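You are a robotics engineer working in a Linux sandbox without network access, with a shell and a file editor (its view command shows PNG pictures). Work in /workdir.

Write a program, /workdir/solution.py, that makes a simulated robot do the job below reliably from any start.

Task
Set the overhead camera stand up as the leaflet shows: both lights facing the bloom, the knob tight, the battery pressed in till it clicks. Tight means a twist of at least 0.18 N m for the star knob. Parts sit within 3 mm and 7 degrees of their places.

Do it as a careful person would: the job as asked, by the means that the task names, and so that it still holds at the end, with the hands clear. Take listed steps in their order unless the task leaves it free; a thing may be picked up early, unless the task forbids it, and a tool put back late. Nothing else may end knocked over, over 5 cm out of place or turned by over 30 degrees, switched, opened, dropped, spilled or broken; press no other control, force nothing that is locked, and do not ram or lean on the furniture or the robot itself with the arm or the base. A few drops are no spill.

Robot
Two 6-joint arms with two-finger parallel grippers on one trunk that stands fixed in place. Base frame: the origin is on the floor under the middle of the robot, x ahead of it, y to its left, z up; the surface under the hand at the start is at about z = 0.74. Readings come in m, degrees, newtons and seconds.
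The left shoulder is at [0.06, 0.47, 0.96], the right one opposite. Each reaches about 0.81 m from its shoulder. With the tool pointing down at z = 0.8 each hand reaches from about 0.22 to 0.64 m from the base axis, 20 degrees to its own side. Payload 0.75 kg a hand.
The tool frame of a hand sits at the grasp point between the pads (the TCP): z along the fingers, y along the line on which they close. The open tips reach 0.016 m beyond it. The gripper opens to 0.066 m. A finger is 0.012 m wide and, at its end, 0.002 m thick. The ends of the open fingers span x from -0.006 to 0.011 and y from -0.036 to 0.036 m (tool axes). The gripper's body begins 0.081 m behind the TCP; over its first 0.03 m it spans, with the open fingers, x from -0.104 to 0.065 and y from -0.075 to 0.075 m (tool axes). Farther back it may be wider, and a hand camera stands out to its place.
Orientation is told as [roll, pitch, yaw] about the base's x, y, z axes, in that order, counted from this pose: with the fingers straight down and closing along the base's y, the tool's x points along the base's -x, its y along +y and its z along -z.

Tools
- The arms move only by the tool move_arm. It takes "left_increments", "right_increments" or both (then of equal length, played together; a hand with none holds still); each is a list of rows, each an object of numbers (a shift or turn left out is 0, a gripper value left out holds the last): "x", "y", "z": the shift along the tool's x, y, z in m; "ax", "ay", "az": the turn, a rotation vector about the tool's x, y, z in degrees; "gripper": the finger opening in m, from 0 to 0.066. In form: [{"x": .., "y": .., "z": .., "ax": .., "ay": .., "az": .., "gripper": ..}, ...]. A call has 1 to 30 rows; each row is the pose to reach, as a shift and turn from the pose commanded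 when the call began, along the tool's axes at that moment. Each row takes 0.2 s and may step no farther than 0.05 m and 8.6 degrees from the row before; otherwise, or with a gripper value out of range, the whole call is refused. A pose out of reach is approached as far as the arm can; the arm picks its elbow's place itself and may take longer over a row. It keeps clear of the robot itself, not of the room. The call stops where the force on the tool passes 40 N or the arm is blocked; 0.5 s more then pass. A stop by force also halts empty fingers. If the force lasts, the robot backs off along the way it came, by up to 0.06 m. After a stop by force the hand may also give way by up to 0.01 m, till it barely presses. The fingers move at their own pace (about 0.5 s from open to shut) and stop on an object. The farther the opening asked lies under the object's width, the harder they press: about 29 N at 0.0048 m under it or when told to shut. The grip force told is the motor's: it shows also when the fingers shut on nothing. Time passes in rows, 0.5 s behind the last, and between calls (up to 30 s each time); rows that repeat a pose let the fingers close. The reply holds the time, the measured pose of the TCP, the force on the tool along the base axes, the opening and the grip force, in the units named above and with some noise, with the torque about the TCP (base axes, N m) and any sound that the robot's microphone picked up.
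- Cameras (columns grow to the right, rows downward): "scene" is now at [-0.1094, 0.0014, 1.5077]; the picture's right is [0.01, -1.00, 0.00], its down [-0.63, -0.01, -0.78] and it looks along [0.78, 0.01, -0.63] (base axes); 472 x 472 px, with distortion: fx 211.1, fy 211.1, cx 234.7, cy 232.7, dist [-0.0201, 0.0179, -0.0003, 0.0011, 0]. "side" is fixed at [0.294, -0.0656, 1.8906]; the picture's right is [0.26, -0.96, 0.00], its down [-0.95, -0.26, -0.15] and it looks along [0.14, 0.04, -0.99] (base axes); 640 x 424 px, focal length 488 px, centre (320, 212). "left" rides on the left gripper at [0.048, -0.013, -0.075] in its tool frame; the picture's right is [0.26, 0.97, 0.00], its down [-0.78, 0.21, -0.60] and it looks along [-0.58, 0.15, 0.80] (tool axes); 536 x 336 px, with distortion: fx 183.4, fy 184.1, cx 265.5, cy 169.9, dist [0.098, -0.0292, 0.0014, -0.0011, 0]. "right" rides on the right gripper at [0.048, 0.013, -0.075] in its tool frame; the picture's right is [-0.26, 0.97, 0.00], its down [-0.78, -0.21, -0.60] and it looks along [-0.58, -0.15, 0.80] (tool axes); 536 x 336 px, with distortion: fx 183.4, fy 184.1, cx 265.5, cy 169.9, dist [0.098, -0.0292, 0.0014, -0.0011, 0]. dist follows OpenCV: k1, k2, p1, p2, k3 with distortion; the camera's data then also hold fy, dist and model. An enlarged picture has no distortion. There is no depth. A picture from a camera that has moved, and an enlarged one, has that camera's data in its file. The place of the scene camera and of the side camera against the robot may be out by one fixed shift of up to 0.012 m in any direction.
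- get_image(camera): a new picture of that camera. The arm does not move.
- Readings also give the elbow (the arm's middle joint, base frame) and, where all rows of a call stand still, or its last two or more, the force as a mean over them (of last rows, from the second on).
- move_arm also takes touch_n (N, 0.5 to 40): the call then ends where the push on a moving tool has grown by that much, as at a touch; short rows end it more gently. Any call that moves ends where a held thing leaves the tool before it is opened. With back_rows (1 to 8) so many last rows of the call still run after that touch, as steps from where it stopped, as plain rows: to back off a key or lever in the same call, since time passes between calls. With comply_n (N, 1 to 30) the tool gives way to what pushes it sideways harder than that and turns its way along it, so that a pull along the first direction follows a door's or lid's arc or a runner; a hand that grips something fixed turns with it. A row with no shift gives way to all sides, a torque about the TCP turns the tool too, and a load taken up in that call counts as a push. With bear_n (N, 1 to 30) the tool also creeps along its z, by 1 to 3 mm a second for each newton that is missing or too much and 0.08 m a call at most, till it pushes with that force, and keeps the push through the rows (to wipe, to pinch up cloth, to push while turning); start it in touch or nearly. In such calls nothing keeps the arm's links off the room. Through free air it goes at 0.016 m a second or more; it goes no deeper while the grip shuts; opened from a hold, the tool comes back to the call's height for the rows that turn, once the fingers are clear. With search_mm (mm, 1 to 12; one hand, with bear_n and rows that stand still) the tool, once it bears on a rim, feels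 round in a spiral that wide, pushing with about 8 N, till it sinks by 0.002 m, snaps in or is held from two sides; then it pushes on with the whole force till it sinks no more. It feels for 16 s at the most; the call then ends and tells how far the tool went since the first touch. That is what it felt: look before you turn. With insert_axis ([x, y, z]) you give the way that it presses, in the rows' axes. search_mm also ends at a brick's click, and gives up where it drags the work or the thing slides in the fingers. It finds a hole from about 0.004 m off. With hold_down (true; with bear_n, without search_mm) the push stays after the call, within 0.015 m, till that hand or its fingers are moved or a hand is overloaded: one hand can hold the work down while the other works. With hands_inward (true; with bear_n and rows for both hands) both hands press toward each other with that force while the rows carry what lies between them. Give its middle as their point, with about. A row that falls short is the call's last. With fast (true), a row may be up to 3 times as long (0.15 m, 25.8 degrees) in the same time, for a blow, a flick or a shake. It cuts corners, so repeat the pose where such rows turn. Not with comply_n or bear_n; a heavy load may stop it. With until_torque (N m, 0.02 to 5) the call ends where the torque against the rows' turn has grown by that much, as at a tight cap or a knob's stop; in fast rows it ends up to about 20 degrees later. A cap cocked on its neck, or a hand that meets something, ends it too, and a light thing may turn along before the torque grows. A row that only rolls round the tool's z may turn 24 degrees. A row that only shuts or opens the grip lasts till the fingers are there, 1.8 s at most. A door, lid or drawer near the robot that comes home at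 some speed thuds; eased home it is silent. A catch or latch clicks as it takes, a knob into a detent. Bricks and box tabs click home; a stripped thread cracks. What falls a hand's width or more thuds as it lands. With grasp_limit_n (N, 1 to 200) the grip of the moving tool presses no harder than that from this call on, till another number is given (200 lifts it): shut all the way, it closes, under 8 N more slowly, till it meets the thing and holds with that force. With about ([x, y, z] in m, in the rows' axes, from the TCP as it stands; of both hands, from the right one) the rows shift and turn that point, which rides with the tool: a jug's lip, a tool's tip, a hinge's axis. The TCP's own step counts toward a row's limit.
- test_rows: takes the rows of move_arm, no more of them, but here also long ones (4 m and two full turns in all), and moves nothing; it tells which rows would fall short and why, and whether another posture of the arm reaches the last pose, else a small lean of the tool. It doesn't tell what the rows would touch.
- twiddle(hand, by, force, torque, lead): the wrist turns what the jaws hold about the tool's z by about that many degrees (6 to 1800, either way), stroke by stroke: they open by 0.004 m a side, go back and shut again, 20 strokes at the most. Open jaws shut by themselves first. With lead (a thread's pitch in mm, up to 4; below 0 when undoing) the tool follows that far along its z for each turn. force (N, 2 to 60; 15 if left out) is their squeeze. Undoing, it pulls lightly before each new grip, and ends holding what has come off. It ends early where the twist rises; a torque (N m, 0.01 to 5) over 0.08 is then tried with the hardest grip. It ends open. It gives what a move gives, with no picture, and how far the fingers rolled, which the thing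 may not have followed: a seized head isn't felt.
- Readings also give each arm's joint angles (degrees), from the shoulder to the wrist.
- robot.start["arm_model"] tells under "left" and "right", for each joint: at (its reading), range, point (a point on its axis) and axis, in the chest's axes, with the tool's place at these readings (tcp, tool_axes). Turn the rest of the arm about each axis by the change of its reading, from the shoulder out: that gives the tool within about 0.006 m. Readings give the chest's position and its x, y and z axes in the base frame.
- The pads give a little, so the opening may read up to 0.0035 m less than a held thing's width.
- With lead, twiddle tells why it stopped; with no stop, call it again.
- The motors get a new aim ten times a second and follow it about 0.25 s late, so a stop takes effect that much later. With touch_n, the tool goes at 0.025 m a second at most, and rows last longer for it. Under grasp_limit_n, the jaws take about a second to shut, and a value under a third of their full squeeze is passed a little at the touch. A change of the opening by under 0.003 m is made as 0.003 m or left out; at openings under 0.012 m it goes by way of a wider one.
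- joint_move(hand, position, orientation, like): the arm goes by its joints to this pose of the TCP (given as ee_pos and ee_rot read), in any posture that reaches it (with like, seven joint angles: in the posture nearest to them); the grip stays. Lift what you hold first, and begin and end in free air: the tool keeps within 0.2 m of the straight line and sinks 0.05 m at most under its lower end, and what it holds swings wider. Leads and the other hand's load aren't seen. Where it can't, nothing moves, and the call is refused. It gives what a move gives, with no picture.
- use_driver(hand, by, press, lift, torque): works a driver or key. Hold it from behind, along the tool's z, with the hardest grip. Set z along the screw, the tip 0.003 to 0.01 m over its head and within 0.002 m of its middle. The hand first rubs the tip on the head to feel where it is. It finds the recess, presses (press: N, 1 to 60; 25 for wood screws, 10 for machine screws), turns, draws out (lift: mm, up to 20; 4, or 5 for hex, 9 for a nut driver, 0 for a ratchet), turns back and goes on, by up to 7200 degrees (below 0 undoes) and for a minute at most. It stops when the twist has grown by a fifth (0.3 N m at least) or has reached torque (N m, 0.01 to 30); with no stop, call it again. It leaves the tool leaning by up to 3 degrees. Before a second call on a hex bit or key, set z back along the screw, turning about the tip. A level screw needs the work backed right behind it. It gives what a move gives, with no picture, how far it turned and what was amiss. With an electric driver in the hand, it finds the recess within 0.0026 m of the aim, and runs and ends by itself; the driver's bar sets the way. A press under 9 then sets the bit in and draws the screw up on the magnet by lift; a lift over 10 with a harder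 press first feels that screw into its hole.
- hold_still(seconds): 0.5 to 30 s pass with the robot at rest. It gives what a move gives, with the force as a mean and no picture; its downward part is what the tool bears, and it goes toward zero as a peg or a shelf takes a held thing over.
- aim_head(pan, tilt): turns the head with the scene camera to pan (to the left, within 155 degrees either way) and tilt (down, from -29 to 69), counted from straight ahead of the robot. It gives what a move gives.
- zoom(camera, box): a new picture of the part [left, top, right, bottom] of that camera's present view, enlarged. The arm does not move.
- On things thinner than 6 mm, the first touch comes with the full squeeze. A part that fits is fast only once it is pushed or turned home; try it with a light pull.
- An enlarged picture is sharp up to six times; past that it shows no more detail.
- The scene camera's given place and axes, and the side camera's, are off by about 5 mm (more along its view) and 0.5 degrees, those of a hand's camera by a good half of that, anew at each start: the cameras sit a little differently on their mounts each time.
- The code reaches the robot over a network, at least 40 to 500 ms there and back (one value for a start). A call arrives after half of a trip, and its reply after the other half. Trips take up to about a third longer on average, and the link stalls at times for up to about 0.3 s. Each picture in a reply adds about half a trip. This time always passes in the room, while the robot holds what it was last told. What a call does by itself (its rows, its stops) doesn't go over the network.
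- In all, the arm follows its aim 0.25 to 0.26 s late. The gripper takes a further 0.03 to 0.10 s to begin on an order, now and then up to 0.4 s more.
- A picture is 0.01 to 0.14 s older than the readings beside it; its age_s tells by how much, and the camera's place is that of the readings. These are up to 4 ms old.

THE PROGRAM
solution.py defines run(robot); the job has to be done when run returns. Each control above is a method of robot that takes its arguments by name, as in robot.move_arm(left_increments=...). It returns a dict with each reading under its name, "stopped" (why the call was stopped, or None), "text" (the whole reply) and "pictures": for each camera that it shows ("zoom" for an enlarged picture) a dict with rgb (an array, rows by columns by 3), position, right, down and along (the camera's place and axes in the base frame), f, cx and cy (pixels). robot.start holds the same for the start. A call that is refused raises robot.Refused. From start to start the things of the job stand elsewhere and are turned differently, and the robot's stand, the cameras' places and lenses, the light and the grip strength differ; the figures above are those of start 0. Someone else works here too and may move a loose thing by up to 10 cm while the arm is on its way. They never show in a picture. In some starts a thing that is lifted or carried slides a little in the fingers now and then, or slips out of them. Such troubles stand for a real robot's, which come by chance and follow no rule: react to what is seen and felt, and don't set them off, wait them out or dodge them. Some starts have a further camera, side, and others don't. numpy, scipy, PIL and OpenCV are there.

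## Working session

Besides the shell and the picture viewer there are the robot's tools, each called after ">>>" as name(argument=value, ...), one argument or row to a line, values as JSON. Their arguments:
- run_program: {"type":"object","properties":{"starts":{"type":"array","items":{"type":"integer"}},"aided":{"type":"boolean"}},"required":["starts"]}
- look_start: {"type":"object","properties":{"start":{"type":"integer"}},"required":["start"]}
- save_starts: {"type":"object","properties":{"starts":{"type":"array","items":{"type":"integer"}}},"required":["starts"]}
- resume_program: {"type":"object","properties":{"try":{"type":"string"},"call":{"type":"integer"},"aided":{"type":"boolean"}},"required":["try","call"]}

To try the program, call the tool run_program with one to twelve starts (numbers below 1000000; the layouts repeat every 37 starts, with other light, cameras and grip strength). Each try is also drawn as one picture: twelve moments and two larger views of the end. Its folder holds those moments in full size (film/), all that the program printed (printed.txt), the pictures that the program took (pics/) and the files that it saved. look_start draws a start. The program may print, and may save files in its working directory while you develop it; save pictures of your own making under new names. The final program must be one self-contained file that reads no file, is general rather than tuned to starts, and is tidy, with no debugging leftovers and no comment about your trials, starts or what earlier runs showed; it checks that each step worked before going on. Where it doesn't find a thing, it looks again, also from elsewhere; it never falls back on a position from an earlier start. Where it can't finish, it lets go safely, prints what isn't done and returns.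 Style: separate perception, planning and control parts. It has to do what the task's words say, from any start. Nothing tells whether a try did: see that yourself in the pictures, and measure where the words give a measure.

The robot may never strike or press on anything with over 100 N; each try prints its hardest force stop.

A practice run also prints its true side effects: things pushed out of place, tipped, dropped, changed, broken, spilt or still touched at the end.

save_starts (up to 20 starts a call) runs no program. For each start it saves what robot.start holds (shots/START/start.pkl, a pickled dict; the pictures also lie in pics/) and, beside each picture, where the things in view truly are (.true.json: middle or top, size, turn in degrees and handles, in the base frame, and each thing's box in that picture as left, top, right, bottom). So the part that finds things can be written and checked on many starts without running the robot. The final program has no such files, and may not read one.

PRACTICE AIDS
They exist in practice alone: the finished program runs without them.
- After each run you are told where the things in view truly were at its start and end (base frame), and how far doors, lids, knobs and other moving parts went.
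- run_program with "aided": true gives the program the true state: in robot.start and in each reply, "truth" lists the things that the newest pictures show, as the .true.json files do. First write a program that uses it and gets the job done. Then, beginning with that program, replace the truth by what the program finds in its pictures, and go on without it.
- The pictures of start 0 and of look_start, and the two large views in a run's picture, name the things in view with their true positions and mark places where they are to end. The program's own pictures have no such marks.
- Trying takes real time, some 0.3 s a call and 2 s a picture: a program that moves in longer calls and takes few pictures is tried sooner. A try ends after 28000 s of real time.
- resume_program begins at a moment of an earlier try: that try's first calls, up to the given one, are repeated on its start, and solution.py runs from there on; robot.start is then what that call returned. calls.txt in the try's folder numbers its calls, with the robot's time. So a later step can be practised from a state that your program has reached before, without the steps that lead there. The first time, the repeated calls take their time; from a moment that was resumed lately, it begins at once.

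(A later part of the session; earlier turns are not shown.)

```bash
cd /workdir; cat src/e_search.py
```

```text
# ======================================================================================================================
# Perception: finding the table, the slabs on it and the loose parts
# ======================================================================================================================

class Overhead:
    """A layer of a view as seen from straight above, on a grid that can be turned about its middle."""

    CELL, HALF, MIDDLE = 4 * MM, 230, np.array([0.45, 0.0])

    def __init__(self, view, layer, z=TABLE):
        cells = np.stack(np.meshgrid(*[np.arange(2 * self.HALF + 1)] * 2, indexing='ij'), -1)
        pixels = view.project(np.dstack([self.places(cells), np.full(cells.shape[:2], z)]))
        self.grid = cv2.remap(cv2.GaussianBlur(layer, (0, 0), 1.5), pixels.astype(np.float32), None, cv2.INTER_LINEAR,
                              borderMode=cv2.BORDER_REPLICATE)

    def places(self, cells, turn=0.0):
        return self.MIDDLE + (np.asarray(cells) - self.HALF) * self.CELL @ rz(turn)[:2, :2].T

    def cells(self, places):
        return np.clip(np.round((places[..., :2] - self.MIDDLE) / self.CELL).astype(int) + self.HALF, 0, 2 * self.HALF)

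    def turned(self, turn):
        matrix = cv2.getRotationMatrix2D((self.HALF, self.HALF), -turn / DEG, 1)
        return cv2.warpAffine(self.grid, matrix, self.grid.shape, borderMode=cv2.BORDER_REPLICATE)

    def rises(self, turn, axis):
        """Where the layer steps up (1) or down (-1) along an axis of the turned grid."""
        grid = self.turned(turn)
        return np.clip((np.roll(grid, -1, axis) - np.roll(grid, 1, axis)) / 0.2, -1, 1)

    def rectangles(self, size, count):
        """The poses of the rectangles of that size whose outlines stand out best."""
        length, width = np.round(np.array(size) / self.CELL / 2).astype(int)
        found = []
        for turn in np.arange(0, 180, 2) * DEG:
            ends, sides = cv2.blur(self.rises(turn, 0), (2 * width + 1, 1)), cv2.blur(self.rises(turn, 1), (1, 2 * length + 1))
            score = np.roll(ends, length, 0) - np.roll(ends, -length, 0) + np.roll(sides, width, 1) - np.roll(sides, -width, 1)
            for _ in range(2):
                cell = np.unravel_index(score.argmax(), score.shape)
                found.append((score[cell], frame(rz(turn), [*self.places(cell, turn), TABLE])))
                cv2.circle(score, (int(cell[1]), int(cell[0])), int(width), 0, -1)
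        poses = []
        for _, pose in sorted(found, key=lambda entry: -entry[0]):
            if all(norm(offset(pose, other)[:3]) > 0.02 or abs(wrap(heading(pose) - heading(other), np.pi)) > 0.3 for other in poses):
                poses.append(pose)
                if len(poses) == count:
                    break
        return poses


def disc(radius):
    return cv2.getStructuringElement(cv2.MORPH_ELLIPSE, (2 * int(radius) + 1,) * 2)


def bulk(layer, radius):
    """Those areas of a layer that are wider than any loose part."""
    small = cv2.resize(layer, None, fx=8 / radius, fy=8 / radius, interpolation=cv2.INTER_AREA)
    small = cv2.morphologyEx(cv2.morphologyEx(small, cv2.MORPH_CLOSE, disc(3)), cv2.MORPH_OPEN, disc(8))
    return cv2.resize(cv2.dilate(small, disc(3)), layer.shape[::-1])


class Bench:
    """What is known of the table and of all that stands on it."""

    def __init__(self):
        self.slabs = {name: Thing(name) for name in SLABS}
        self.parts = [Thing(name) for name, _, _ in LEAFLET]
        self.steps = [Step(name, self[parent], place) for name, parent, place in LEAFLET]
        self.front = self.wall = self.leaflet = self.bare = None

    def __getitem__(self, name):
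        return self.slabs.get(name) or next(part for part in self.parts if part.name == name)

    def things(self, but=()):
        return [thing for thing in [*self.slabs.values(), *self.parts] if thing.pose is not None and thing not in but]

    def bodies(self, but=()):
        return [(thing.shape, thing.pose) for thing in self.things(but)]

    def loose(self, but=()):
        """The parts whose places are known and that are not fitted yet."""
        return [part for part in self.parts if part.pose is not None and not part.parent and part not in but]

    def neighbours(self, part, pose, within):
        """The loose parts that are within a distance of a part at a pose, the nearest first."""
        gaps = {other: clearance([(other.shape, other.pose)], [(part.shape, pose)]) for other in self.loose([part])}
        return sorted((other for other in gaps if gaps[other] < within), key=gaps.get)

    def riders(self, thing):
        """All the parts that are fitted on a thing."""
        return [rider for part in self.parts if part.parent is thing for rider in [part, *self.riders(part)]]

    def shift(self, thing, pose):
        """Moves a thing together with all that is fitted on it."""
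        for rider in self.riders(thing):
            rider.pose = pose @ inv(thing.pose) @ rider.pose
        thing.pose = pose

    def ground(self, points, margin=0.0):
        """The height of the table, or of the slab on it, under each point."""
        heights = np.full(points.shape[:-1], TABLE)
        for slab in self.slabs.values():
            if slab.pose is not None:
                top = slab.shape.solids[0].corners.max(0) + (margin, margin, 0)
                local = (points[..., :2] - slab.pose[:2, 3]) @ slab.pose[:2, :2]
                heights[(np.abs(local[..., 0]) < top[0]) & (np.abs(local[..., 1]) < top[1])] = TABLE + top[2]
        return heights

    def heights(self, shape, poses):
        """How far a shape is above the ground at each of the poses."""
        points = apply_all(poses, shape.outline)
        return (points[..., 2] - self.ground(points, -2 * MM)).min(1)

    def inside(self, points):
        """How far the points lie from the table's front edge and from the wall."""
        return np.minimum(points[..., 0] - self.front, points[..., 1] - self.wall)

    def holders(self, name):
        return [self.slabs[board].pose @ place for board, place in HOLDERS.get(name, ()) if self.slabs[board].pose is not None]

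    def clutter(self, but):
        """Points on the table, in plan, that nothing should be put on: parts, rims, holes, cloths."""
        points = [apply(thing.pose, thing.shape.edge_points if thing.name in BOARDS else thing.shape.cloud) for thing in self.things(but)]
        points += [pose[None, :3, 3] for name in HOLDERS for pose in self.holders(name)]
        covered = self.bare.places(np.argwhere(cv2.morphologyEx((self.bare.grid < 0.5).astype(np.uint8), cv2.MORPH_OPEN, disc(6))))
        return np.vstack([np.vstack(points)[:, :2], covered[self.ground(covered) == TABLE][::3]])

    def foreign(self, view):
        """Which pixels show something off the table, or the leaflet."""
        pixels = np.stack(np.meshgrid(*(np.arange(0, n, 8) for n in view.size)), -1) + 3.5
        points = view.on_level(pixels, TABLE)
        off = (self.inside(points) < 0.004) | (points[..., 1] > 0.66) | (points[..., 0] > 0.95)
        off = np.kron(off, np.ones((8, 8), bool))[:view.size[1], :view.size[0]]
        return off | view.silhouette([(self.leaflet, np.eye(4))] if self.leaflet else [])


def find_table(view, bench):
    """Finds the table's front edge, the wall at its right, the bare wood and the leaflet."""
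    palette = view.palette
    bench.bare = Overhead(view, palette['wood'])
    places = bench.bare.places(np.stack(np.indices(bench.bare.grid.shape), -1))
    x, y = places[:, 0, 0], places[0, :, 1]
    rises = Overhead(view, palette['wood'] * (palette.tones[..., 2] + 1.5)).rises(0, 0)[:, np.abs(y) < 0.45]
    rises = np.percentile(rises, (30, 45, 60), axis=1).mean(0) * (x > 0.1) * (x < 0.34)
    bench.front = x[rises >= 0.7 * rises.max()][-1]
    wooden = cv2.blur(bench.bare.grid, (3, 3))[(x > bench.front + 0.05) & (x < 0.95)] > 0.5
    bench.wall = np.median(y[wooden.argmax(1)])
    paper = (Overhead(view, palette['white']).grid > 0.5) & (bench.inside(places) > 0.03) & (y < 0.6)
    paper = (paper & (bench.ground(np.dstack([places, paper]), 0.02) == TABLE)).astype(np.uint8)
    paper = cv2.morphologyEx(cv2.morphologyEx(paper, cv2.MORPH_OPEN, disc(1)), cv2.MORPH_CLOSE, disc(2))
    outlines = cv2.findContours(paper, cv2.RETR_EXTERNAL, cv2.CHAIN_APPROX_SIMPLE)[0]
    sheet = places[cv2.morphologyEx(cv2.drawContours(paper, outlines, -1, 1, -1), cv2.MORPH_OPEN, disc(12)) > 0]
    if len(sheet):
        foot = cv2.convexHull((sheet[sheet[:, 0] < sheet[:, 0].min() + 0.15] / MM).astype(np.float32))
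        bench.leaflet = Shape(30).prism(cv2.approxPolyDP(foot, 5, True)[:, 0], TABLE / MM + np.array([0, 270]), 'white').finish(100)


def flat(pose):
    return frame(rz(heading(pose)), [*pose[:2, 3], TABLE])


ON_TABLE = spread((15 * MM, 15 * MM, 0.3 * MM), (0.4 * DEG, 0.4 * DEG, 6 * DEG))


def find_slabs(view, bench):
    """Finds the base, which is greyer than all around it, and the two boards, which are lighter; says if it found all."""
    palette = view.palette
    view = copy.copy(view)
    view.doubt = 0
    taken = []
    for name in SLABS:
        shape = KINDS[name].shape
        top = shape.solids[0].corners.max(0)
        layer = 0.4 * palette['plate'] if name == 'base' else palette.tones[..., 2] * palette['wood']
        poses = [pose for pose in Overhead(view, layer, TABLE + top[2]).rectangles(2 * top[:2], 6) if 0.2 < pose[0, 3] < 0.7]
        for pose in poses:
            for half_turn in (0, np.pi):
                fit, = fit_edges([view], [Fit(shape, pose @ frame(rz(half_turn)), ON_TABLE)], widths=(5, 2.5, 1.5))
                taken.append((fit.support, name, flat(fit.pose)))
    found = {}
    for support, name, pose in sorted(taken, key=lambda entry: -entry[0]):
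        if name not in found and support > 0.35 and all(norm(pose[:2, 3] - other[:2, 3]) > 0.17 for other in found.values()):
            found[name] = pose
    for name, pose in found.items():
        if bench[name].pose is None or not bench[name].kind.same(pose, bench[name].pose, 2.5 * MM, 1 * DEG):
            bench.shift(bench[name], pose)
    return len(found) == len(SLABS)


class Evidence:
    """How well poses of one shape agree with the colours in some views; what other things explain counts for nothing."""

    PIXEL = 1.2 * MM
    FAINT = ('steel', 'mirror')

    def __init__(self, views, thing, near, bench, others=()):
        self.shape, self.views, self.bench, self.layers = thing.shape, views, bench, []
        self.colours, self.index = np.unique(thing.shape.skin_colours, return_inverse=True)
        for view in views:
            pixel = norm(near - view.eye) / view.f
            known = view.silhouette(others) | bench.foreign(view)
            layers = [np.where(known, -0.1, self._layer(view, colour, pixel)).astype(np.float32) for colour in self.colours]
            size = tuple(np.maximum(view.size * min(pixel / self.PIXEL, 1), 8).astype(int).tolist())
            layers = [cv2.resize(layer, size, interpolation=cv2.INTER_AREA) for layer in layers]
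            self.layers.append(np.pad(layers, ((0, 0), (1, 1), (1, 1)), constant_values=-0.1))

    def _layer(self, view, colour, pixel):
        palette, base = view.palette, self.bench['base']
        layer = palette['steel' if colour in self.FAINT else colour]
        if colour == 'led':
            dots = ramp(cv2.morphologyEx(palette.tones[..., 1], cv2.MORPH_BLACKHAT, disc(3.5 * MM / pixel)), 0.1, 0.2)
            layer = cv2.morphologyEx((layer * dots).astype(np.float32), cv2.MORPH_CLOSE, disc(3.5 * MM / pixel))
            return 2 * cv2.dilate(layer, disc(1.5 * MM / pixel)) - 1
        if colour in ('blue', 'brass'):
            layer = layer * (1 - 0.8 * bulk(layer, 0.036 / pixel))
        if colour in self.FAINT + ('white', 'dark'):
            plate = view.silhouette([(base.shape, base.pose)])
            if plate.any():
                contrast = palette.tones[..., 2] - np.median(palette.tones[..., 2][plate])
                layer = layer * np.where(plate, ramp(-contrast if colour == 'dark' else contrast, 0.25, 0.55), 1)
        return {'steel': 2 * layer - 0.6, 'mirror': 0.5 * layer - 0.05}.get(colour, 2 * layer - 1)

    def scores(self, poses, stride=1):
        """About 1 where the whole shape lies on its own colours, and about -1 where none of it does."""
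        shape, total = self.shape, 0
        normals, index = shape.skin_normals[::stride], self.index[::stride]
        points = apply_all(poses, shape.skin[::stride])
        below = np.maximum(TABLE + BOARD_HEIGHT - 2 * MM - points[..., 2:], 0)
        for view, layers in zip(self.views, self.layers):
            sight = view.eye - apply_all(poses, shape.middle[None])
            towards = unit((sight @ poses[:, :3, :3])[:, 0])
            weights = np.maximum(towards @ normals.T, 0) * shape.exposure[(towards @ SIGHT_LINES.T).argmax(1), ::stride]
            low = (below[..., 0] > 0) & (weights > 0)
            weights[low] *= self.bench.ground((points + below * sight / sight[..., 2:])[low]) < TABLE + BOARD_HEIGHT
            size = np.array(layers.shape[:0:-1]) - 2
            pixels = np.clip((view.project(points) + 0.5) * (size / view.size) + 1, 0, size + 1).astype(int)
            total = total + (weights * layers[index, pixels[..., 1], pixels[..., 0]]).sum(1)
        return total * 4 / len(index) / len(self.views)

    def merit(self, fit):
        """How well both the colours and the edges bear out a fit; above 0 for a likely one."""
        shown = np.sqrt(min(fit.count / len(self.views) / max(0.4 * len(self.shape.edge_points), 50), 1))
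        return self.scores(fit.pose[None])[0] + fit.support * shown - 0.4

    def peaks(self, count):
        """The pixels of the first view around which the shape's colours are thickest, and the shape's point for them."""
        shares = np.bincount(self.index) * np.where(np.isin(self.colours, self.FAINT), 1e-3, 1)
        layer = cv2.GaussianBlur(np.maximum(self.layers[0][shares > 0.25 * shares.max()].max(0), 0), (0, 0), 5)
        peaks = []
        while len(peaks) < count and layer.max() > 0.1:
            row, column = np.unravel_index(layer.argmax(), layer.shape)
            peaks.append((column - 0.5, row - 0.5))
            cv2.circle(layer, (int(column), int(row)), int(max(0.4 * self.shape.radius, 0.02) / self.PIXEL), 0, -1)
        heart = np.average(self.shape.skin, 0, (shares > 0.25 * shares.max())[self.index])
        return np.reshape(peaks, (-1, 2)) * self.views[0].size / (np.array(layer.shape[::-1]) - 2), heart


def climb(score, poses, pivot, shifts, turns, rounds, children, finest):
    """Improves each of the poses by ever smaller random steps, turning it about a pivot given in its own frame."""
    random = np.random.default_rng(0)
    poses, best = score(poses)
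    for scale in np.geomspace(1, finest, rounds):
        trials = np.repeat(poses, children, axis=0)
        steps = random.normal(size=(len(trials), 6)) * np.r_[shifts, turns] * scale * (random.random((len(trials), 6)) < 0.6)
        rotations = Rotation.from_rotvec(steps[:, 3:]).as_matrix() @ trials[:, :3, :3]
        trials, scores = score(frames(rotations, (trials[:, :3, :3] - rotations) @ pivot + trials[:, :3, 3] + steps[:, :3]))
        winners = scores.reshape(-1, children).argmax(1) + np.arange(len(poses)) * children
        better = scores[winners] > best
        poses[better], best[better] = trials[winners[better]], scores[winners[better]]
    return poses, best


def find_part(views, thing, bench, near=None, within=0.06, off_base=False):
    """Searches the views for a part, anywhere or near a point; gives the best fit and its score, or None and 0."""
    kind, shape, eye = thing.kind, thing.shape, views[0].eye
    others = bench.bodies([thing, *bench.slabs.values()]) + [(bench['base'].shape if off_base else SOCKETS, bench['base'].pose)]
    evidence = Evidence(views, thing, np.array([0.45, 0, TABLE]) if near is None else near, bench, others)
    pixels, heart = evidence.peaks(7 if near is None else 3)
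    seeds, holders = views[0].on_level(pixels, TABLE + 0.012), bench.holders(thing.name)
    if near is not None:
        seeds = np.vstack([near, seeds[norm(seeds - near, axis=1) < within + norm(heart - shape.middle)]])
        holders = [pose for pose in holders if norm(apply(pose, shape.middle) - near) < within]
    rests = np.array([twin[:3, :3].T @ rest for rest in kind.rests for twin in kind.twins()])

    def lowered(poses):
        """The poses moved along the line of sight till they lie on the ground."""
        for _ in range(2):
            sight = apply_all(poses, shape.middle[None])[:, 0] - eye
            poses = moved(poses, sight * (-bench.heights(shape, poses) / sight[:, 2])[:, None])
        return poses

    def score(poses):
        poses = lowered(poses) if len(views) == 1 else poses
        level = np.arccos(np.clip((poses[:, 2, :3] @ rests.T).max(1), -1, 1))
        height = bench.heights(shape, poses)
        odd = 0.15 * np.minimum(level, 0.8) + 3 * np.minimum(np.abs(height), 0.05) + 20 * np.maximum(-height - 3 * MM, 0)
        return poses, evidence.scores(poses, 3) - odd - disbelief(poses)

    def disbelief(poses):
        middles = apply_all(poses, shape.middle[None])[:, 0]
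        return sum((0.4 * (norm(middles - mirage, axis=1) < 0.04) for mirage in thing.mirages if near is None), 0 * middles[:, 0])

    starts = []
    for seed, rest in itertools.product(seeds, kind.lies):
        rotations = np.array([rz(turn) @ swing(rest, EZ) for turn in np.arange(36) * np.pi / 18])
        poses = lowered(frames(rotations, seed - rotations @ heart))
        starts += list(poses[evidence.scores(poses, 3).reshape(4, 9).argmax(1) + 9 * np.arange(4)])
    candidates = []
    if starts:
        reach = max(0.25 * shape.radius, 7 * MM)
        poses, scores = climb(score, np.array(starts), heart, (reach, reach, 0.7 * reach), (0.25, 0.25, 0.3), 6, 16, 0.4)
        poses, scores = climb(score, poses[np.argsort(-scores)[:20]], heart, (reach / 2,) * 3, (0.25, 0.25, 0.25), 16, 20, 0.1)
        for pose in poses[np.argsort(-scores)]:
            if len(candidates) < 5 and not any(thing.kind.same(pose, other.pose, 3 * MM, 15 * DEG) for other in candidates):
                candidates.append(Fit(shape, pose, shifted_to(spread((5 * MM, 5 * MM, 2 * MM), 8 * DEG), pose[:3, :3] @ shape.middle)))
    if near is not None and thing.pose is not None:
        candidates.append(guess(thing, 3 * MM, 4 * DEG))
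    loose = len(candidates)
    holders = sorted(holders, key=lambda pose: -evidence.scores(pose[None])[0])[:4]
    candidates += [Fit(shape, pose, spread(1.5 * MM, (1.5 * DEG, 1.5 * DEG, 8 * DEG))) for pose in holders]
    best = (None, 0)
    for i, candidate in enumerate(candidates):
        fit, = fit_edges(views, [candidate], bench.bodies([thing]), (3, 1.5) if len(views) == 1 else (7, 4, 2))
        merit = evidence.merit(fit) + 0.25 * (i >= loose) - 0.1 * ramp((rests @ fit.pose[2, :3]).max(), 0, -1)
        merit -= disbelief(fit.pose[None])[0]
        if merit > best[1]:
            best = (fit, merit)
    return best


SEARCH_ORDER = ('boom', 'plinth', 'bloom', 'knob', 'column', 'counterweight', 'camera', 'battery', 'light', 'microphone')


def still_there(view, part, bench):
    """Whether a view of the whole table shows a part at the pose that is noted for it."""
    fit, = fit_edges([view], [guess(part, 2 * MM, 2 * DEG)], bench.bodies([part]), (3, 1.5))
    merit = Evidence([view], part, part.middle, bench).merit(fit)
    return merit > 0.45 and part.kind.same(fit.pose, part.pose, 4 * MM, 6 * DEG)


def find_parts(view, bench, parts):
    """Searches a view of the whole table for the parts, the plainest first; those that do not show get no pose."""
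    parts = [part for part in parts if part.pose is None or not still_there(view, part, bench)]
    for part in parts:
        part.pose, part.examined = None, False
    for off_base, part in itertools.product((True, False), sorted(parts, key=lambda part: SEARCH_ORDER.index(part.name))):
        if part.pose is None:
            fit, merit = find_part([view], part, bench, off_base=off_base)
            part.pose = fit.pose if merit > 0.1 else None
```

```bash
cd /workdir; cat src/f_arm_model.py src/h_control.py
```

```text
# ======================================================================================================================
# The robot's model: kinematics and calibration
# ======================================================================================================================

HANDS = ('left', 'right')
DOWNWARD = np.diag([-1.0, 1.0, -1.0])
OPEN = 0.066
FINGERTIP = np.array([3, 0, 16]) * MM
UPPER_ARM = Shape(25).lofted([(40, (-35, 35), (-50, 50)), (330, (-35, 90), (-50, 50))]).finish(60)
FOREARM = Shape(25).lofted([(-32, (-35, 270), (-42, 42)), (38, (-35, 270), (-42, 42))]).finish(60)


def other_hand(hand):
    return HANDS[1 - HANDS.index(hand)]


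@functools.lru_cache
def hand_shape(gap_mm, fingers_only=False):
    """The gripper in the tool's frame, with some room to spare around everything but the fingers."""
    shape = Shape(4)
    for side in (-1, 1):
        sections = ((16, (-3, 9), (0, 2)), (-40, (-23, 22), (6.5, 24)), (-57, (-29, 27), (8.5, 27)), (-72, (-24, 18), (8.5, 27)))
        shape.lofted([(z, xs, side * (np.array(ys) + gap_mm / 2)) for z, xs, ys in sections])
    if not fingers_only:
        shape.spacing = 10 * MM
        shape.lofted([(z, (-36, 29), (-79, 79)) for z in (-68, -104)])
        shape.lofted([(z, (-40, 36), (-36, 36)) for z in (-104, -225)])
        shape.lofted([(z, xs, (-27, 27)) for z, xs in ((-63, (48, 54)), (-77, (25, 69)), (-92, (25, 56)))])
        shape.lofted([(z, xs, (-25, 25)) for z, xs in ((-88, (-101, -95)), (-108, (-108, -36)), (-124, (-113, -36)),
                                                       (-140, (-80, -36)))])
    return shape.finish(120)


def hand_with(gap, fingers_only=False):
    return hand_shape(int(round(np.clip(gap, 0, OPEN) / MM)), fingers_only)


class Chain:
    """One arm's kinematics. Joint angles are radians about z, y, y, x, y, x; the wrist is always kept bent one way."""

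    UPPER, LOWER, HAND = np.array([0.06, 0, 0.3]), 0.3, 0.2
    TOOL_AXES = np.array([[0.0, 0, 1], [0, 1, 0], [-1, 0, 0]])
    LOW = np.array([-165, -95, 22, -168, 14, -168]) * DEG
    HIGH = np.array([165, 66, 145, 168, 120, 168]) * DEG

    def __init__(self, start, hand):
        model, chest = start['arm_model'][hand], np.array(start['chest position'])
        self.shoulder = chest + model['point'][1]
        self.signs = np.array([-1, 1, 1, -1, 1, -1]) if model['axis'][0][2] < 0 else np.ones(6)
        tool = frame(Rotation.from_matrix(np.array(model['tool_axes']).T).as_matrix(), chest + model['tcp'])
        self.told_mount = inv(tool) @ View.of(start['pictures'][hand]).pose
        self.adjust(np.zeros(17))

    def adjust(self, errors):
        """Takes on six joint offsets, a nudge of the camera on its mount, and a shift and tilt of the whole arm."""
        self.offsets = errors[:6].copy()
        self.mount = self.told_mount @ nudged(np.eye(4), errors[6:12])
        self.stand = frame(rot([*errors[15:17], 0]), self.shoulder + errors[12:15]) @ frame(p=-self.shoulder)

    def links(self, q):
        """The elbow, the wrist, the forearm's axes and the tool's pose at the given angles."""
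        upper = rz(q[0]) @ ry(q[1])
        elbow = self.shoulder + upper @ self.UPPER
        fore = upper @ ry(q[2] - np.pi / 2) @ rx(q[3])
        wrist = elbow + self.LOWER * fore[:, 0]
        hand = fore @ ry(q[4]) @ rx(q[5])
        return elbow, wrist, fore, frame(hand @ self.TOOL_AXES, wrist + self.HAND * hand[:, 0])

    def told(self, q):
        """The tool's pose as the robot reckons it."""
        return self.links(q)[3]

    def tool(self, q):
        """The tool's true pose."""
        return self.stand @ self.links(q + self.offsets)[3]

    def camera(self, q):
        return self.tool(q) @ self.mount

    def jacobian(self, q):
        elbow, wrist, fore, tool = self.links(q)
        side = rz(q[0])[:, 1]
        axes = np.array([EZ, side, side, fore[:, 0], fore[:, 1], tool[:3, 2]])
        points = np.array([self.shoulder, self.shoulder, elbow, wrist, wrist, wrist])
        return np.vstack([np.cross(axes, tool[:3, 3] - points).T, axes.T])

    def solve_all(self, poses, slack=0.0):
        """The joint readings that truly put the tool at each of the poses; NaN where there are none."""
        poses = inv(self.stand) @ poses
        x, y, z = (poses[:, :3, 3] - self.HAND * poses[:, :3, 2] - self.shoulder).T
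        upper, distance = norm(self.UPPER), np.sqrt(x * x + y * y + z * z)
        bend = (upper ** 2 + self.LOWER ** 2 - distance ** 2) / (2 * upper * self.LOWER)
        lift = (upper ** 2 + distance ** 2 - self.LOWER ** 2) / (2 * upper * distance)
        crook = np.arctan2(self.UPPER[0], self.UPPER[2])
        waist = np.arctan2(y, x)
        shoulder = np.arctan2(np.hypot(x, y), z) - np.arccos(np.clip(lift, -1, 1)) - crook
        elbow = np.pi - np.arccos(np.clip(bend, -1, 1)) + crook
        slope = shoulder + elbow - np.pi / 2
        ahead = np.stack([np.cos(waist) * np.cos(slope), np.sin(waist) * np.cos(slope), -np.sin(slope)], 1)
        side = np.stack([-np.sin(waist), np.cos(waist), 0 * waist], 1)
        W = np.stack([ahead, side, np.cross(ahead, side)], 1) @ poses[:, :3, :3] @ self.TOOL_AXES.T
        q = np.stack([waist, shoulder, elbow, np.arctan2(W[:, 1, 0], -W[:, 2, 0]), np.arccos(np.clip(W[:, 0, 0], -1, 1)),
                      np.arctan2(W[:, 0, 1], W[:, 0, 2])], 1) - self.offsets
        q[(bend <= -1) | ~self.allows(q, slack)] = np.nan
        return q

    def solve(self, pose, slack=0.0):
        q = self.solve_all(pose[None], slack)[0]
        return None if np.isnan(q[0]) else q

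    def allows(self, q, slack=0.0):
        """Whether the joints are in their ranges, and the bracket on the gripper stays off the forearm."""
        bent = q[..., 4] + 42 * DEG * ramp(-np.cos(q[..., 5]), 0.3, 0.9) > 142 * DEG + slack
        return (q > self.LOW - slack).all(-1) & (q < self.HIGH + slack).all(-1) & ~bent

    def strain(self, q):
        """A cost that grows as joints near their limits, and is endless where there are no angles."""
        slack = np.minimum(q - self.LOW, self.HIGH - q)
        cost = (ramp(slack, np.array([10, 10, 28, 20, 20, 20]) * DEG, 0) ** 2).sum(-1) + 0.1 * (q[..., [3, 5]] ** 2).sum(-1) / 4
        return np.where(np.isnan(cost), np.inf, cost)

    def bodies(self, q, gap):
        """The hand and the forearm as (shape, pose) pairs."""
        elbow, _, fore, tool = self.links(q + self.offsets)
        return [(hand_with(gap), self.stand @ tool), (FOREARM, self.stand @ frame(fore, elbow))]

    def upper_arm(self, q):
        return UPPER_ARM, frame(rz(q[0]) @ ry(q[1]), self.shoulder)

    def sharpened(self, q, told):
        """Joint angles that agree with the noisy joint readings and with the much steadier reading of the tool."""
        weights = 1 / np.repeat([0.1 * MM, 0.06 * DEG], 3) ** 2
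        for _ in range(2):
            J = self.jacobian(q)
            q = q + np.linalg.solve(J.T * weights @ J + np.eye(6) / (0.15 * DEG) ** 2,
                                    J.T * weights @ offset(self.told(q), told))
        return q


class Calibration:
    """Finds the errors of both arms and of the scene camera from sightings of the slabs, which lie flat on the table."""

    ARM = np.r_[np.array([2, 2, 2, 4, 3, 3]) * DEG, [1.5 * MM] * 3, [0.2 * DEG] * 3, np.array([5, 3, 3]) * MM, [0.4 * DEG] * 2]
    SPREADS = np.r_[ARM, ARM, [8 * MM] * 3, [0.6 * DEG] * 3, [0.05, 0.05, 0.2] * 3]
    FIELDS = dict(zip((*HANDS, 'scene', *SLABS), np.split(np.arange(49), [17, 34, 40, 43, 46])))

    def __init__(self, chains, bench):
        self.chains, self.bench, self.sightings = chains, bench, []
        self.first_guesses = {name: bench[name].pose for name in SLABS}
        self.values = np.zeros(len(self.SPREADS))
        self._hand_out()

    @property
    def scene_error(self):
        return self.values[self.FIELDS['scene']]

    def add(self, camera, source, slab, view, fit):
        """Takes in one sighting; its source is the arm's joint angles, or the told pose of the scene camera."""
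        lever = np.eye(6)
        lever[:3, 3:] = np.cross(fit.pose[:3, 3] - view.eye, np.eye(3))
        doubt = 2 * inv(fit.information + spread(0.05, 0.5)) + lever @ inv(spread(0.3 * MM, 0.08 * DEG)) @ lever.T
        self.sightings.append((camera, source, slab, inv(view.pose) @ fit.pose, np.linalg.cholesky(inv(doubt)).T))
        for _ in range(3):
            information, pull = np.diag(self.SPREADS ** -2.0), -self.values / self.SPREADS ** 2
            for sighting in self.sightings:
                index = np.r_[self.FIELDS[sighting[0]], self.FIELDS[sighting[2]]]
                error = self._error(self.values, *sighting)
                J = np.array([self._error(self.values + step, *sighting) - error for step in 1e-6 * np.eye(49)[index]]) / 1e-6
                weight = 1 / (1 + (error ** 2).mean() / 4)
                information[np.ix_(index, index)] += weight * J @ J.T
                pull[index] -= weight * J @ error
            self.values += np.linalg.solve(information, pull)
        self._hand_out()

    def agreeing(self, camera):
        """How many of a camera's sightings agree with the outcome."""
        return sum((self._error(self.values, *sighting) ** 2).mean() < 6 for sighting in self.sightings if sighting[0] == camera)

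    def _slab(self, values, name):
        x, y, turn = values[self.FIELDS[name]]
        return nudged(self.first_guesses[name], np.array([x, y, 0, 0, 0, turn]))

    def _error(self, values, camera, source, slab, seen, whitening):
        if camera in HANDS:
            self.chains[camera].adjust(values[self.FIELDS[camera]])
            pose = self.chains[camera].camera(source)
        else:
            pose = nudged(source, values[self.FIELDS[camera]])
        return whitening @ offset(self._slab(values, slab), pose @ seen)

    def _hand_out(self):
        for hand, chain in self.chains.items():
            chain.adjust(self.values[self.FIELDS[hand]])
        for name in SLABS:
            self.bench[name].pose = self._slab(self.values, name)


# ======================================================================================================================
# Control: moving the soft, sticky arms accurately
# ======================================================================================================================

ROW_SHIFT, ROW_TURN, ROWS = 0.045, 7.5 * DEG, 30
STIFFNESS = np.array([150, 280, 420, 50, 160, 10])    # of the joints, in N m a radian


class Arm:
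    """Drives one arm along joint paths. Each joint trails its command by its friction; the commands allow for that."""

    def __init__(self, robot, hand):
        self.robot, self.hand = robot, hand
        self.chain = Chain(robot.start, hand)
        self.load = self.held = None    # the part in the fingers, and its pose in the tool's frame
        self.opening, self.grip_limit = OPEN, 200
        self.trim, self.clicks = np.zeros((2, 6)), 0
        self._read(robot.start)
        self.aim = self.q

    @property
    def pose(self):
        return self.chain.tool(self.q)

    @property
    def rest(self):
        """The joint angles at which the arm is out of everything's way."""
        return self.chain.solve(frame(DOWNWARD, [0.25, 1.12 * self.chain.shoulder[1], 1.15]))

    def bodies(self, q=None, gap=None):
        """The hand, the forearm and the load as (shape, pose) pairs, as they are now or at other joint angles."""
        bodies = self.chain.bodies(self.q if q is None else q, self.gap if gap is None else gap)
        return bodies + [(self.load.shape, bodies[0][1] @ self.held)] if self.load else bodies

    def carry(self, part):
        """Notes that a part, at the pose it has now, moves with the hand; None if nothing does."""
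        self.load, self.held = part, part and inv(self.pose) @ part.pose

    def locate(self, q, told):
        """Takes the arm's place from rough joint angles and the tool's pose as the robot tells it."""
        self.q = self.chain.sharpened(q, told)
        if self.load:
            self.load.pose = self.pose @ self.held

    def _read(self, reply):
        axes = Rotation.from_euler('xyz', reply[f'{self.hand}_ee_rot'], degrees=True).as_matrix() @ DOWNWARD
        angles = np.delete(reply[f'{self.hand}_joint angles'], 2) * DEG * self.chain.signs
        self.locate(angles, frame(axes, reply[f'{self.hand}_ee_pos']))
        self.gap, self.torque = reply[f'{self.hand}_finger_gap'], np.array(reply[f'{self.hand}_torque'])
        self.clicks += any(line.startswith('heard') and ('snap' in line or 'click' in line) for line in reply['text'].splitlines())

    def _lags(self, q):
        """Where the joints come to rest against their commands after rising (row 0) and after falling (row 1)."""
        reach = norm((self.chain.links(q)[1] - self.chain.shoulder)[:2])
        return np.array([[-0.16, 1.43 * reach - 0.41, -0.05, -0.2, -0.18, -0.22],
                         [0.15, 4.96 * reach + 0.16, 0.77, 0.24, 0.24, 0.22]]) * DEG + self.trim

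    def _call(self, steps, **options):
        """Makes one call with rows given as poses in the commanded tool frame; gives why it was stopped, if it was."""
        rows = [dict(zip(('x', 'y', 'z', 'ax', 'ay', 'az', 'gripper'), np.r_[step[:3, 3], rotvec(step) / DEG, self.opening].tolist()))
                for step in steps]
        return self._move(rows, **options)

    def _move(self, rows, **options):
        reply = self.robot.move_arm(**{f'{self.hand}_increments': rows}, **options)
        self._read(reply)
        if reply['stopped'] or 'bear_n' in options:
            self.aim = self.q
            self.sync()
        if reply['stopped'] and not options:
            raise Setback(f'the {self.hand} arm {reply["stopped"]}')
        return reply['stopped']

    def _send(self, aims, **options):
        """Sends joint commands as rows, with rows put in wherever a step would be too long; says if all were done."""
        commands, last = [], self.aim
        for aim in aims:
            step = offset(self.chain.told(last), self.chain.told(aim))
            pieces = int(max(norm(step[:3]) / ROW_SHIFT, norm(step[3:]) / ROW_TURN)) + 1
            commands += [last + (aim - last) * (i + 1) / pieces for i in range(pieces)]
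            last = aim
        for first in range(0, len(commands), ROWS):
            batch, back = commands[first:first + ROWS], inv(self.chain.told(self.aim))
            self.aim = batch[-1]
            if self._call([back @ self.chain.told(aim) for aim in batch], **options):
                return False
        return True

    def sync(self):
        """Gives the arm a known command, which holds it where it is without pressing on anything."""
        aim = self.q - self._lags(self.q).mean(0)
        pose = self.chain.told(aim)
        turns = Rotation.from_matrix(pose[:3, :3] @ DOWNWARD).as_euler('xyz', degrees=True)
        try:
            self._read(self.robot.joint_move(hand=self.hand, position=pose[:3, 3].tolist(), orientation=turns.tolist(),
                                             like=np.insert(aim * self.chain.signs / DEG, 2, 0).tolist()))
            self.aim = aim
        except self.robot.Refused:
            pass

    def relax(self):
        """Takes back whatever push the command holds."""
        self._send([self.q - self._lags(self.q).mean(0)] * 2)

    def follow(self, path, learn=True, **options):
        """Goes through the joint angles of the path, one row each, and says whether it got through unstopped."""
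        aims, aim, last, before, sense = [], self.aim, self.q, self.q, np.zeros(6)
        for q in path:
            moving = np.abs(q - last) > 0.03 * DEG
            sense = np.where(moving, np.sign(q - last), sense)
            aim = np.where(moving, q - np.where(sense > 0, *self._lags(q)), aim)
            last = np.where(moving, q, last)
            aims.append(aim)
        if not self._send(aims + aims[-1:], **options):
            return False
        for j in np.flatnonzero(sense) if learn else ():
            stuck = abs(self.q[j] - before[j]) < 0.03 * DEG
            self.trim[int(sense[j] < 0), j] += np.clip((self.q[j] - last[j]) * (1 if stuck else 0.5), -0.3 * DEG, 0.3 * DEG)
        return True

    def glide(self, corners, speed=1.0):
        """Moves along straight joint-space legs through the corners, easing in and out."""
        corners = np.array([self.q] + list(corners))
        fine = np.vstack([np.linspace(a, b, 12, endpoint=False) for a, b in zip(corners, corners[1:])] + [corners[-1:]])
        poses = [self.chain.told(q) for q in fine]
        steps = [offset(a, b) for a, b in zip(poses, poses[1:])]
        costs = [max(norm(s[:3]) / 0.036, norm(s[3:]) / (6 * DEG), np.abs(dq).max() / (8 * DEG)) + 1e-6
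                 for s, dq in zip(steps, np.diff(fine, axis=0))]
        along = np.r_[0, np.cumsum(costs)] / speed
        count = int(along[-1]) + 3
        weights = np.minimum(np.minimum(np.arange(1, count + 1), np.arange(count, 0, -1)), 3)
        marks = np.cumsum(weights) / weights.sum() * along[-1]
        self.follow(np.stack([np.interp(marks, along, fine[:, j]) for j in range(6)], 1))

    def trace(self, poses, **options):
        """Moves the tool through the poses, one row each."""
        path = self.chain.solve_all(np.array(poses), 8 * DEG)
        if not np.abs(np.diff(np.vstack([self.q, path]), axis=0)).max() < 25 * DEG:
            raise Setback(f'the {self.hand} hand cannot reach its goal')
        return self.follow(path, **options)

    def straight(self, pose, pace=0.01, **options):
        """Moves the tool to a pose along a straight line, by about pace a row."""
        step = offset(self.pose, pose)
        count = int(max(norm(step[:3]) / pace, norm(step[3:]) / (3 * DEG))) + 1
        return self.trace([nudged(self.pose, step * (i + 1) / count) for i in range(count)], **options)

    def settle(self, pose, point, within, tries=8):
        """Corrects the arm till a point that rides with the tool is at its place; its height matters less."""
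        for _ in range(tries):
            error = (apply(pose, point) - apply(self.pose, point)) * (1, 1, 0.5)
            if norm(error) < within and norm(offset(self.pose, pose)[3:]) < 0.7 * DEG:
                break
            self.straight(pose, pace=3 * MM)

    def roll(self, turn, pace, **options):
        """Turns the tool about its own axis; gives why that was stopped, if it was."""
        count = int(abs(turn) / pace) + 1
        self.aim = self.aim + turn * np.eye(6)[5]
        return self._move([{'az': turn / DEG * (i + 1) / count} for i in range(count)], **options)

    def push(self, pose, point, force, stir=True):
        """Presses toward a pose with a force through a point that rides with the tool. Each joint is commanded as far beyond
        its place as its stiffness asks, so the tool does not tilt. The light joints may stir it round meanwhile."""
        q = self.chain.solve(pose, 8 * DEG)
        if q is None:
            raise Setback(f'the {self.hand} hand cannot reach its goal')
        torques, lags = self.chain.jacobian(q).T @ np.r_[force, np.cross(pose[:3, :3] @ point, force)], self._lags(q)
        aim = q + torques / STIFFNESS - lags.mean(0) + np.diff(lags, axis=0)[0] / 2 * np.clip(torques / 0.5, -1, 1)
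        swirl = [np.array([0.5 * np.cos(turn), 0, 0, 0.8 * np.cos(turn), 0.6 * np.sin(turn), 0]) * DEG * np.sin(turn / 6)
                 for turn in np.arange(1, 24 * stir) * np.pi / 4]
        self._send([self.aim + (aim - self.aim) * share for share in (0.25, 0.5, 0.75)] + [aim + step for step in swirl] + [aim] * 2)

    def grip(self, opening, limit=200):
        """Opens or shuts the fingers, pressing with the limit at most."""
        self.opening = float(np.clip(opening, 0, OPEN))
        options = {} if limit == self.grip_limit else {'grasp_limit_n': limit}
        self.grip_limit = limit
        self._send([self.aim] * (3 if limit == 200 else 8), **options)
```

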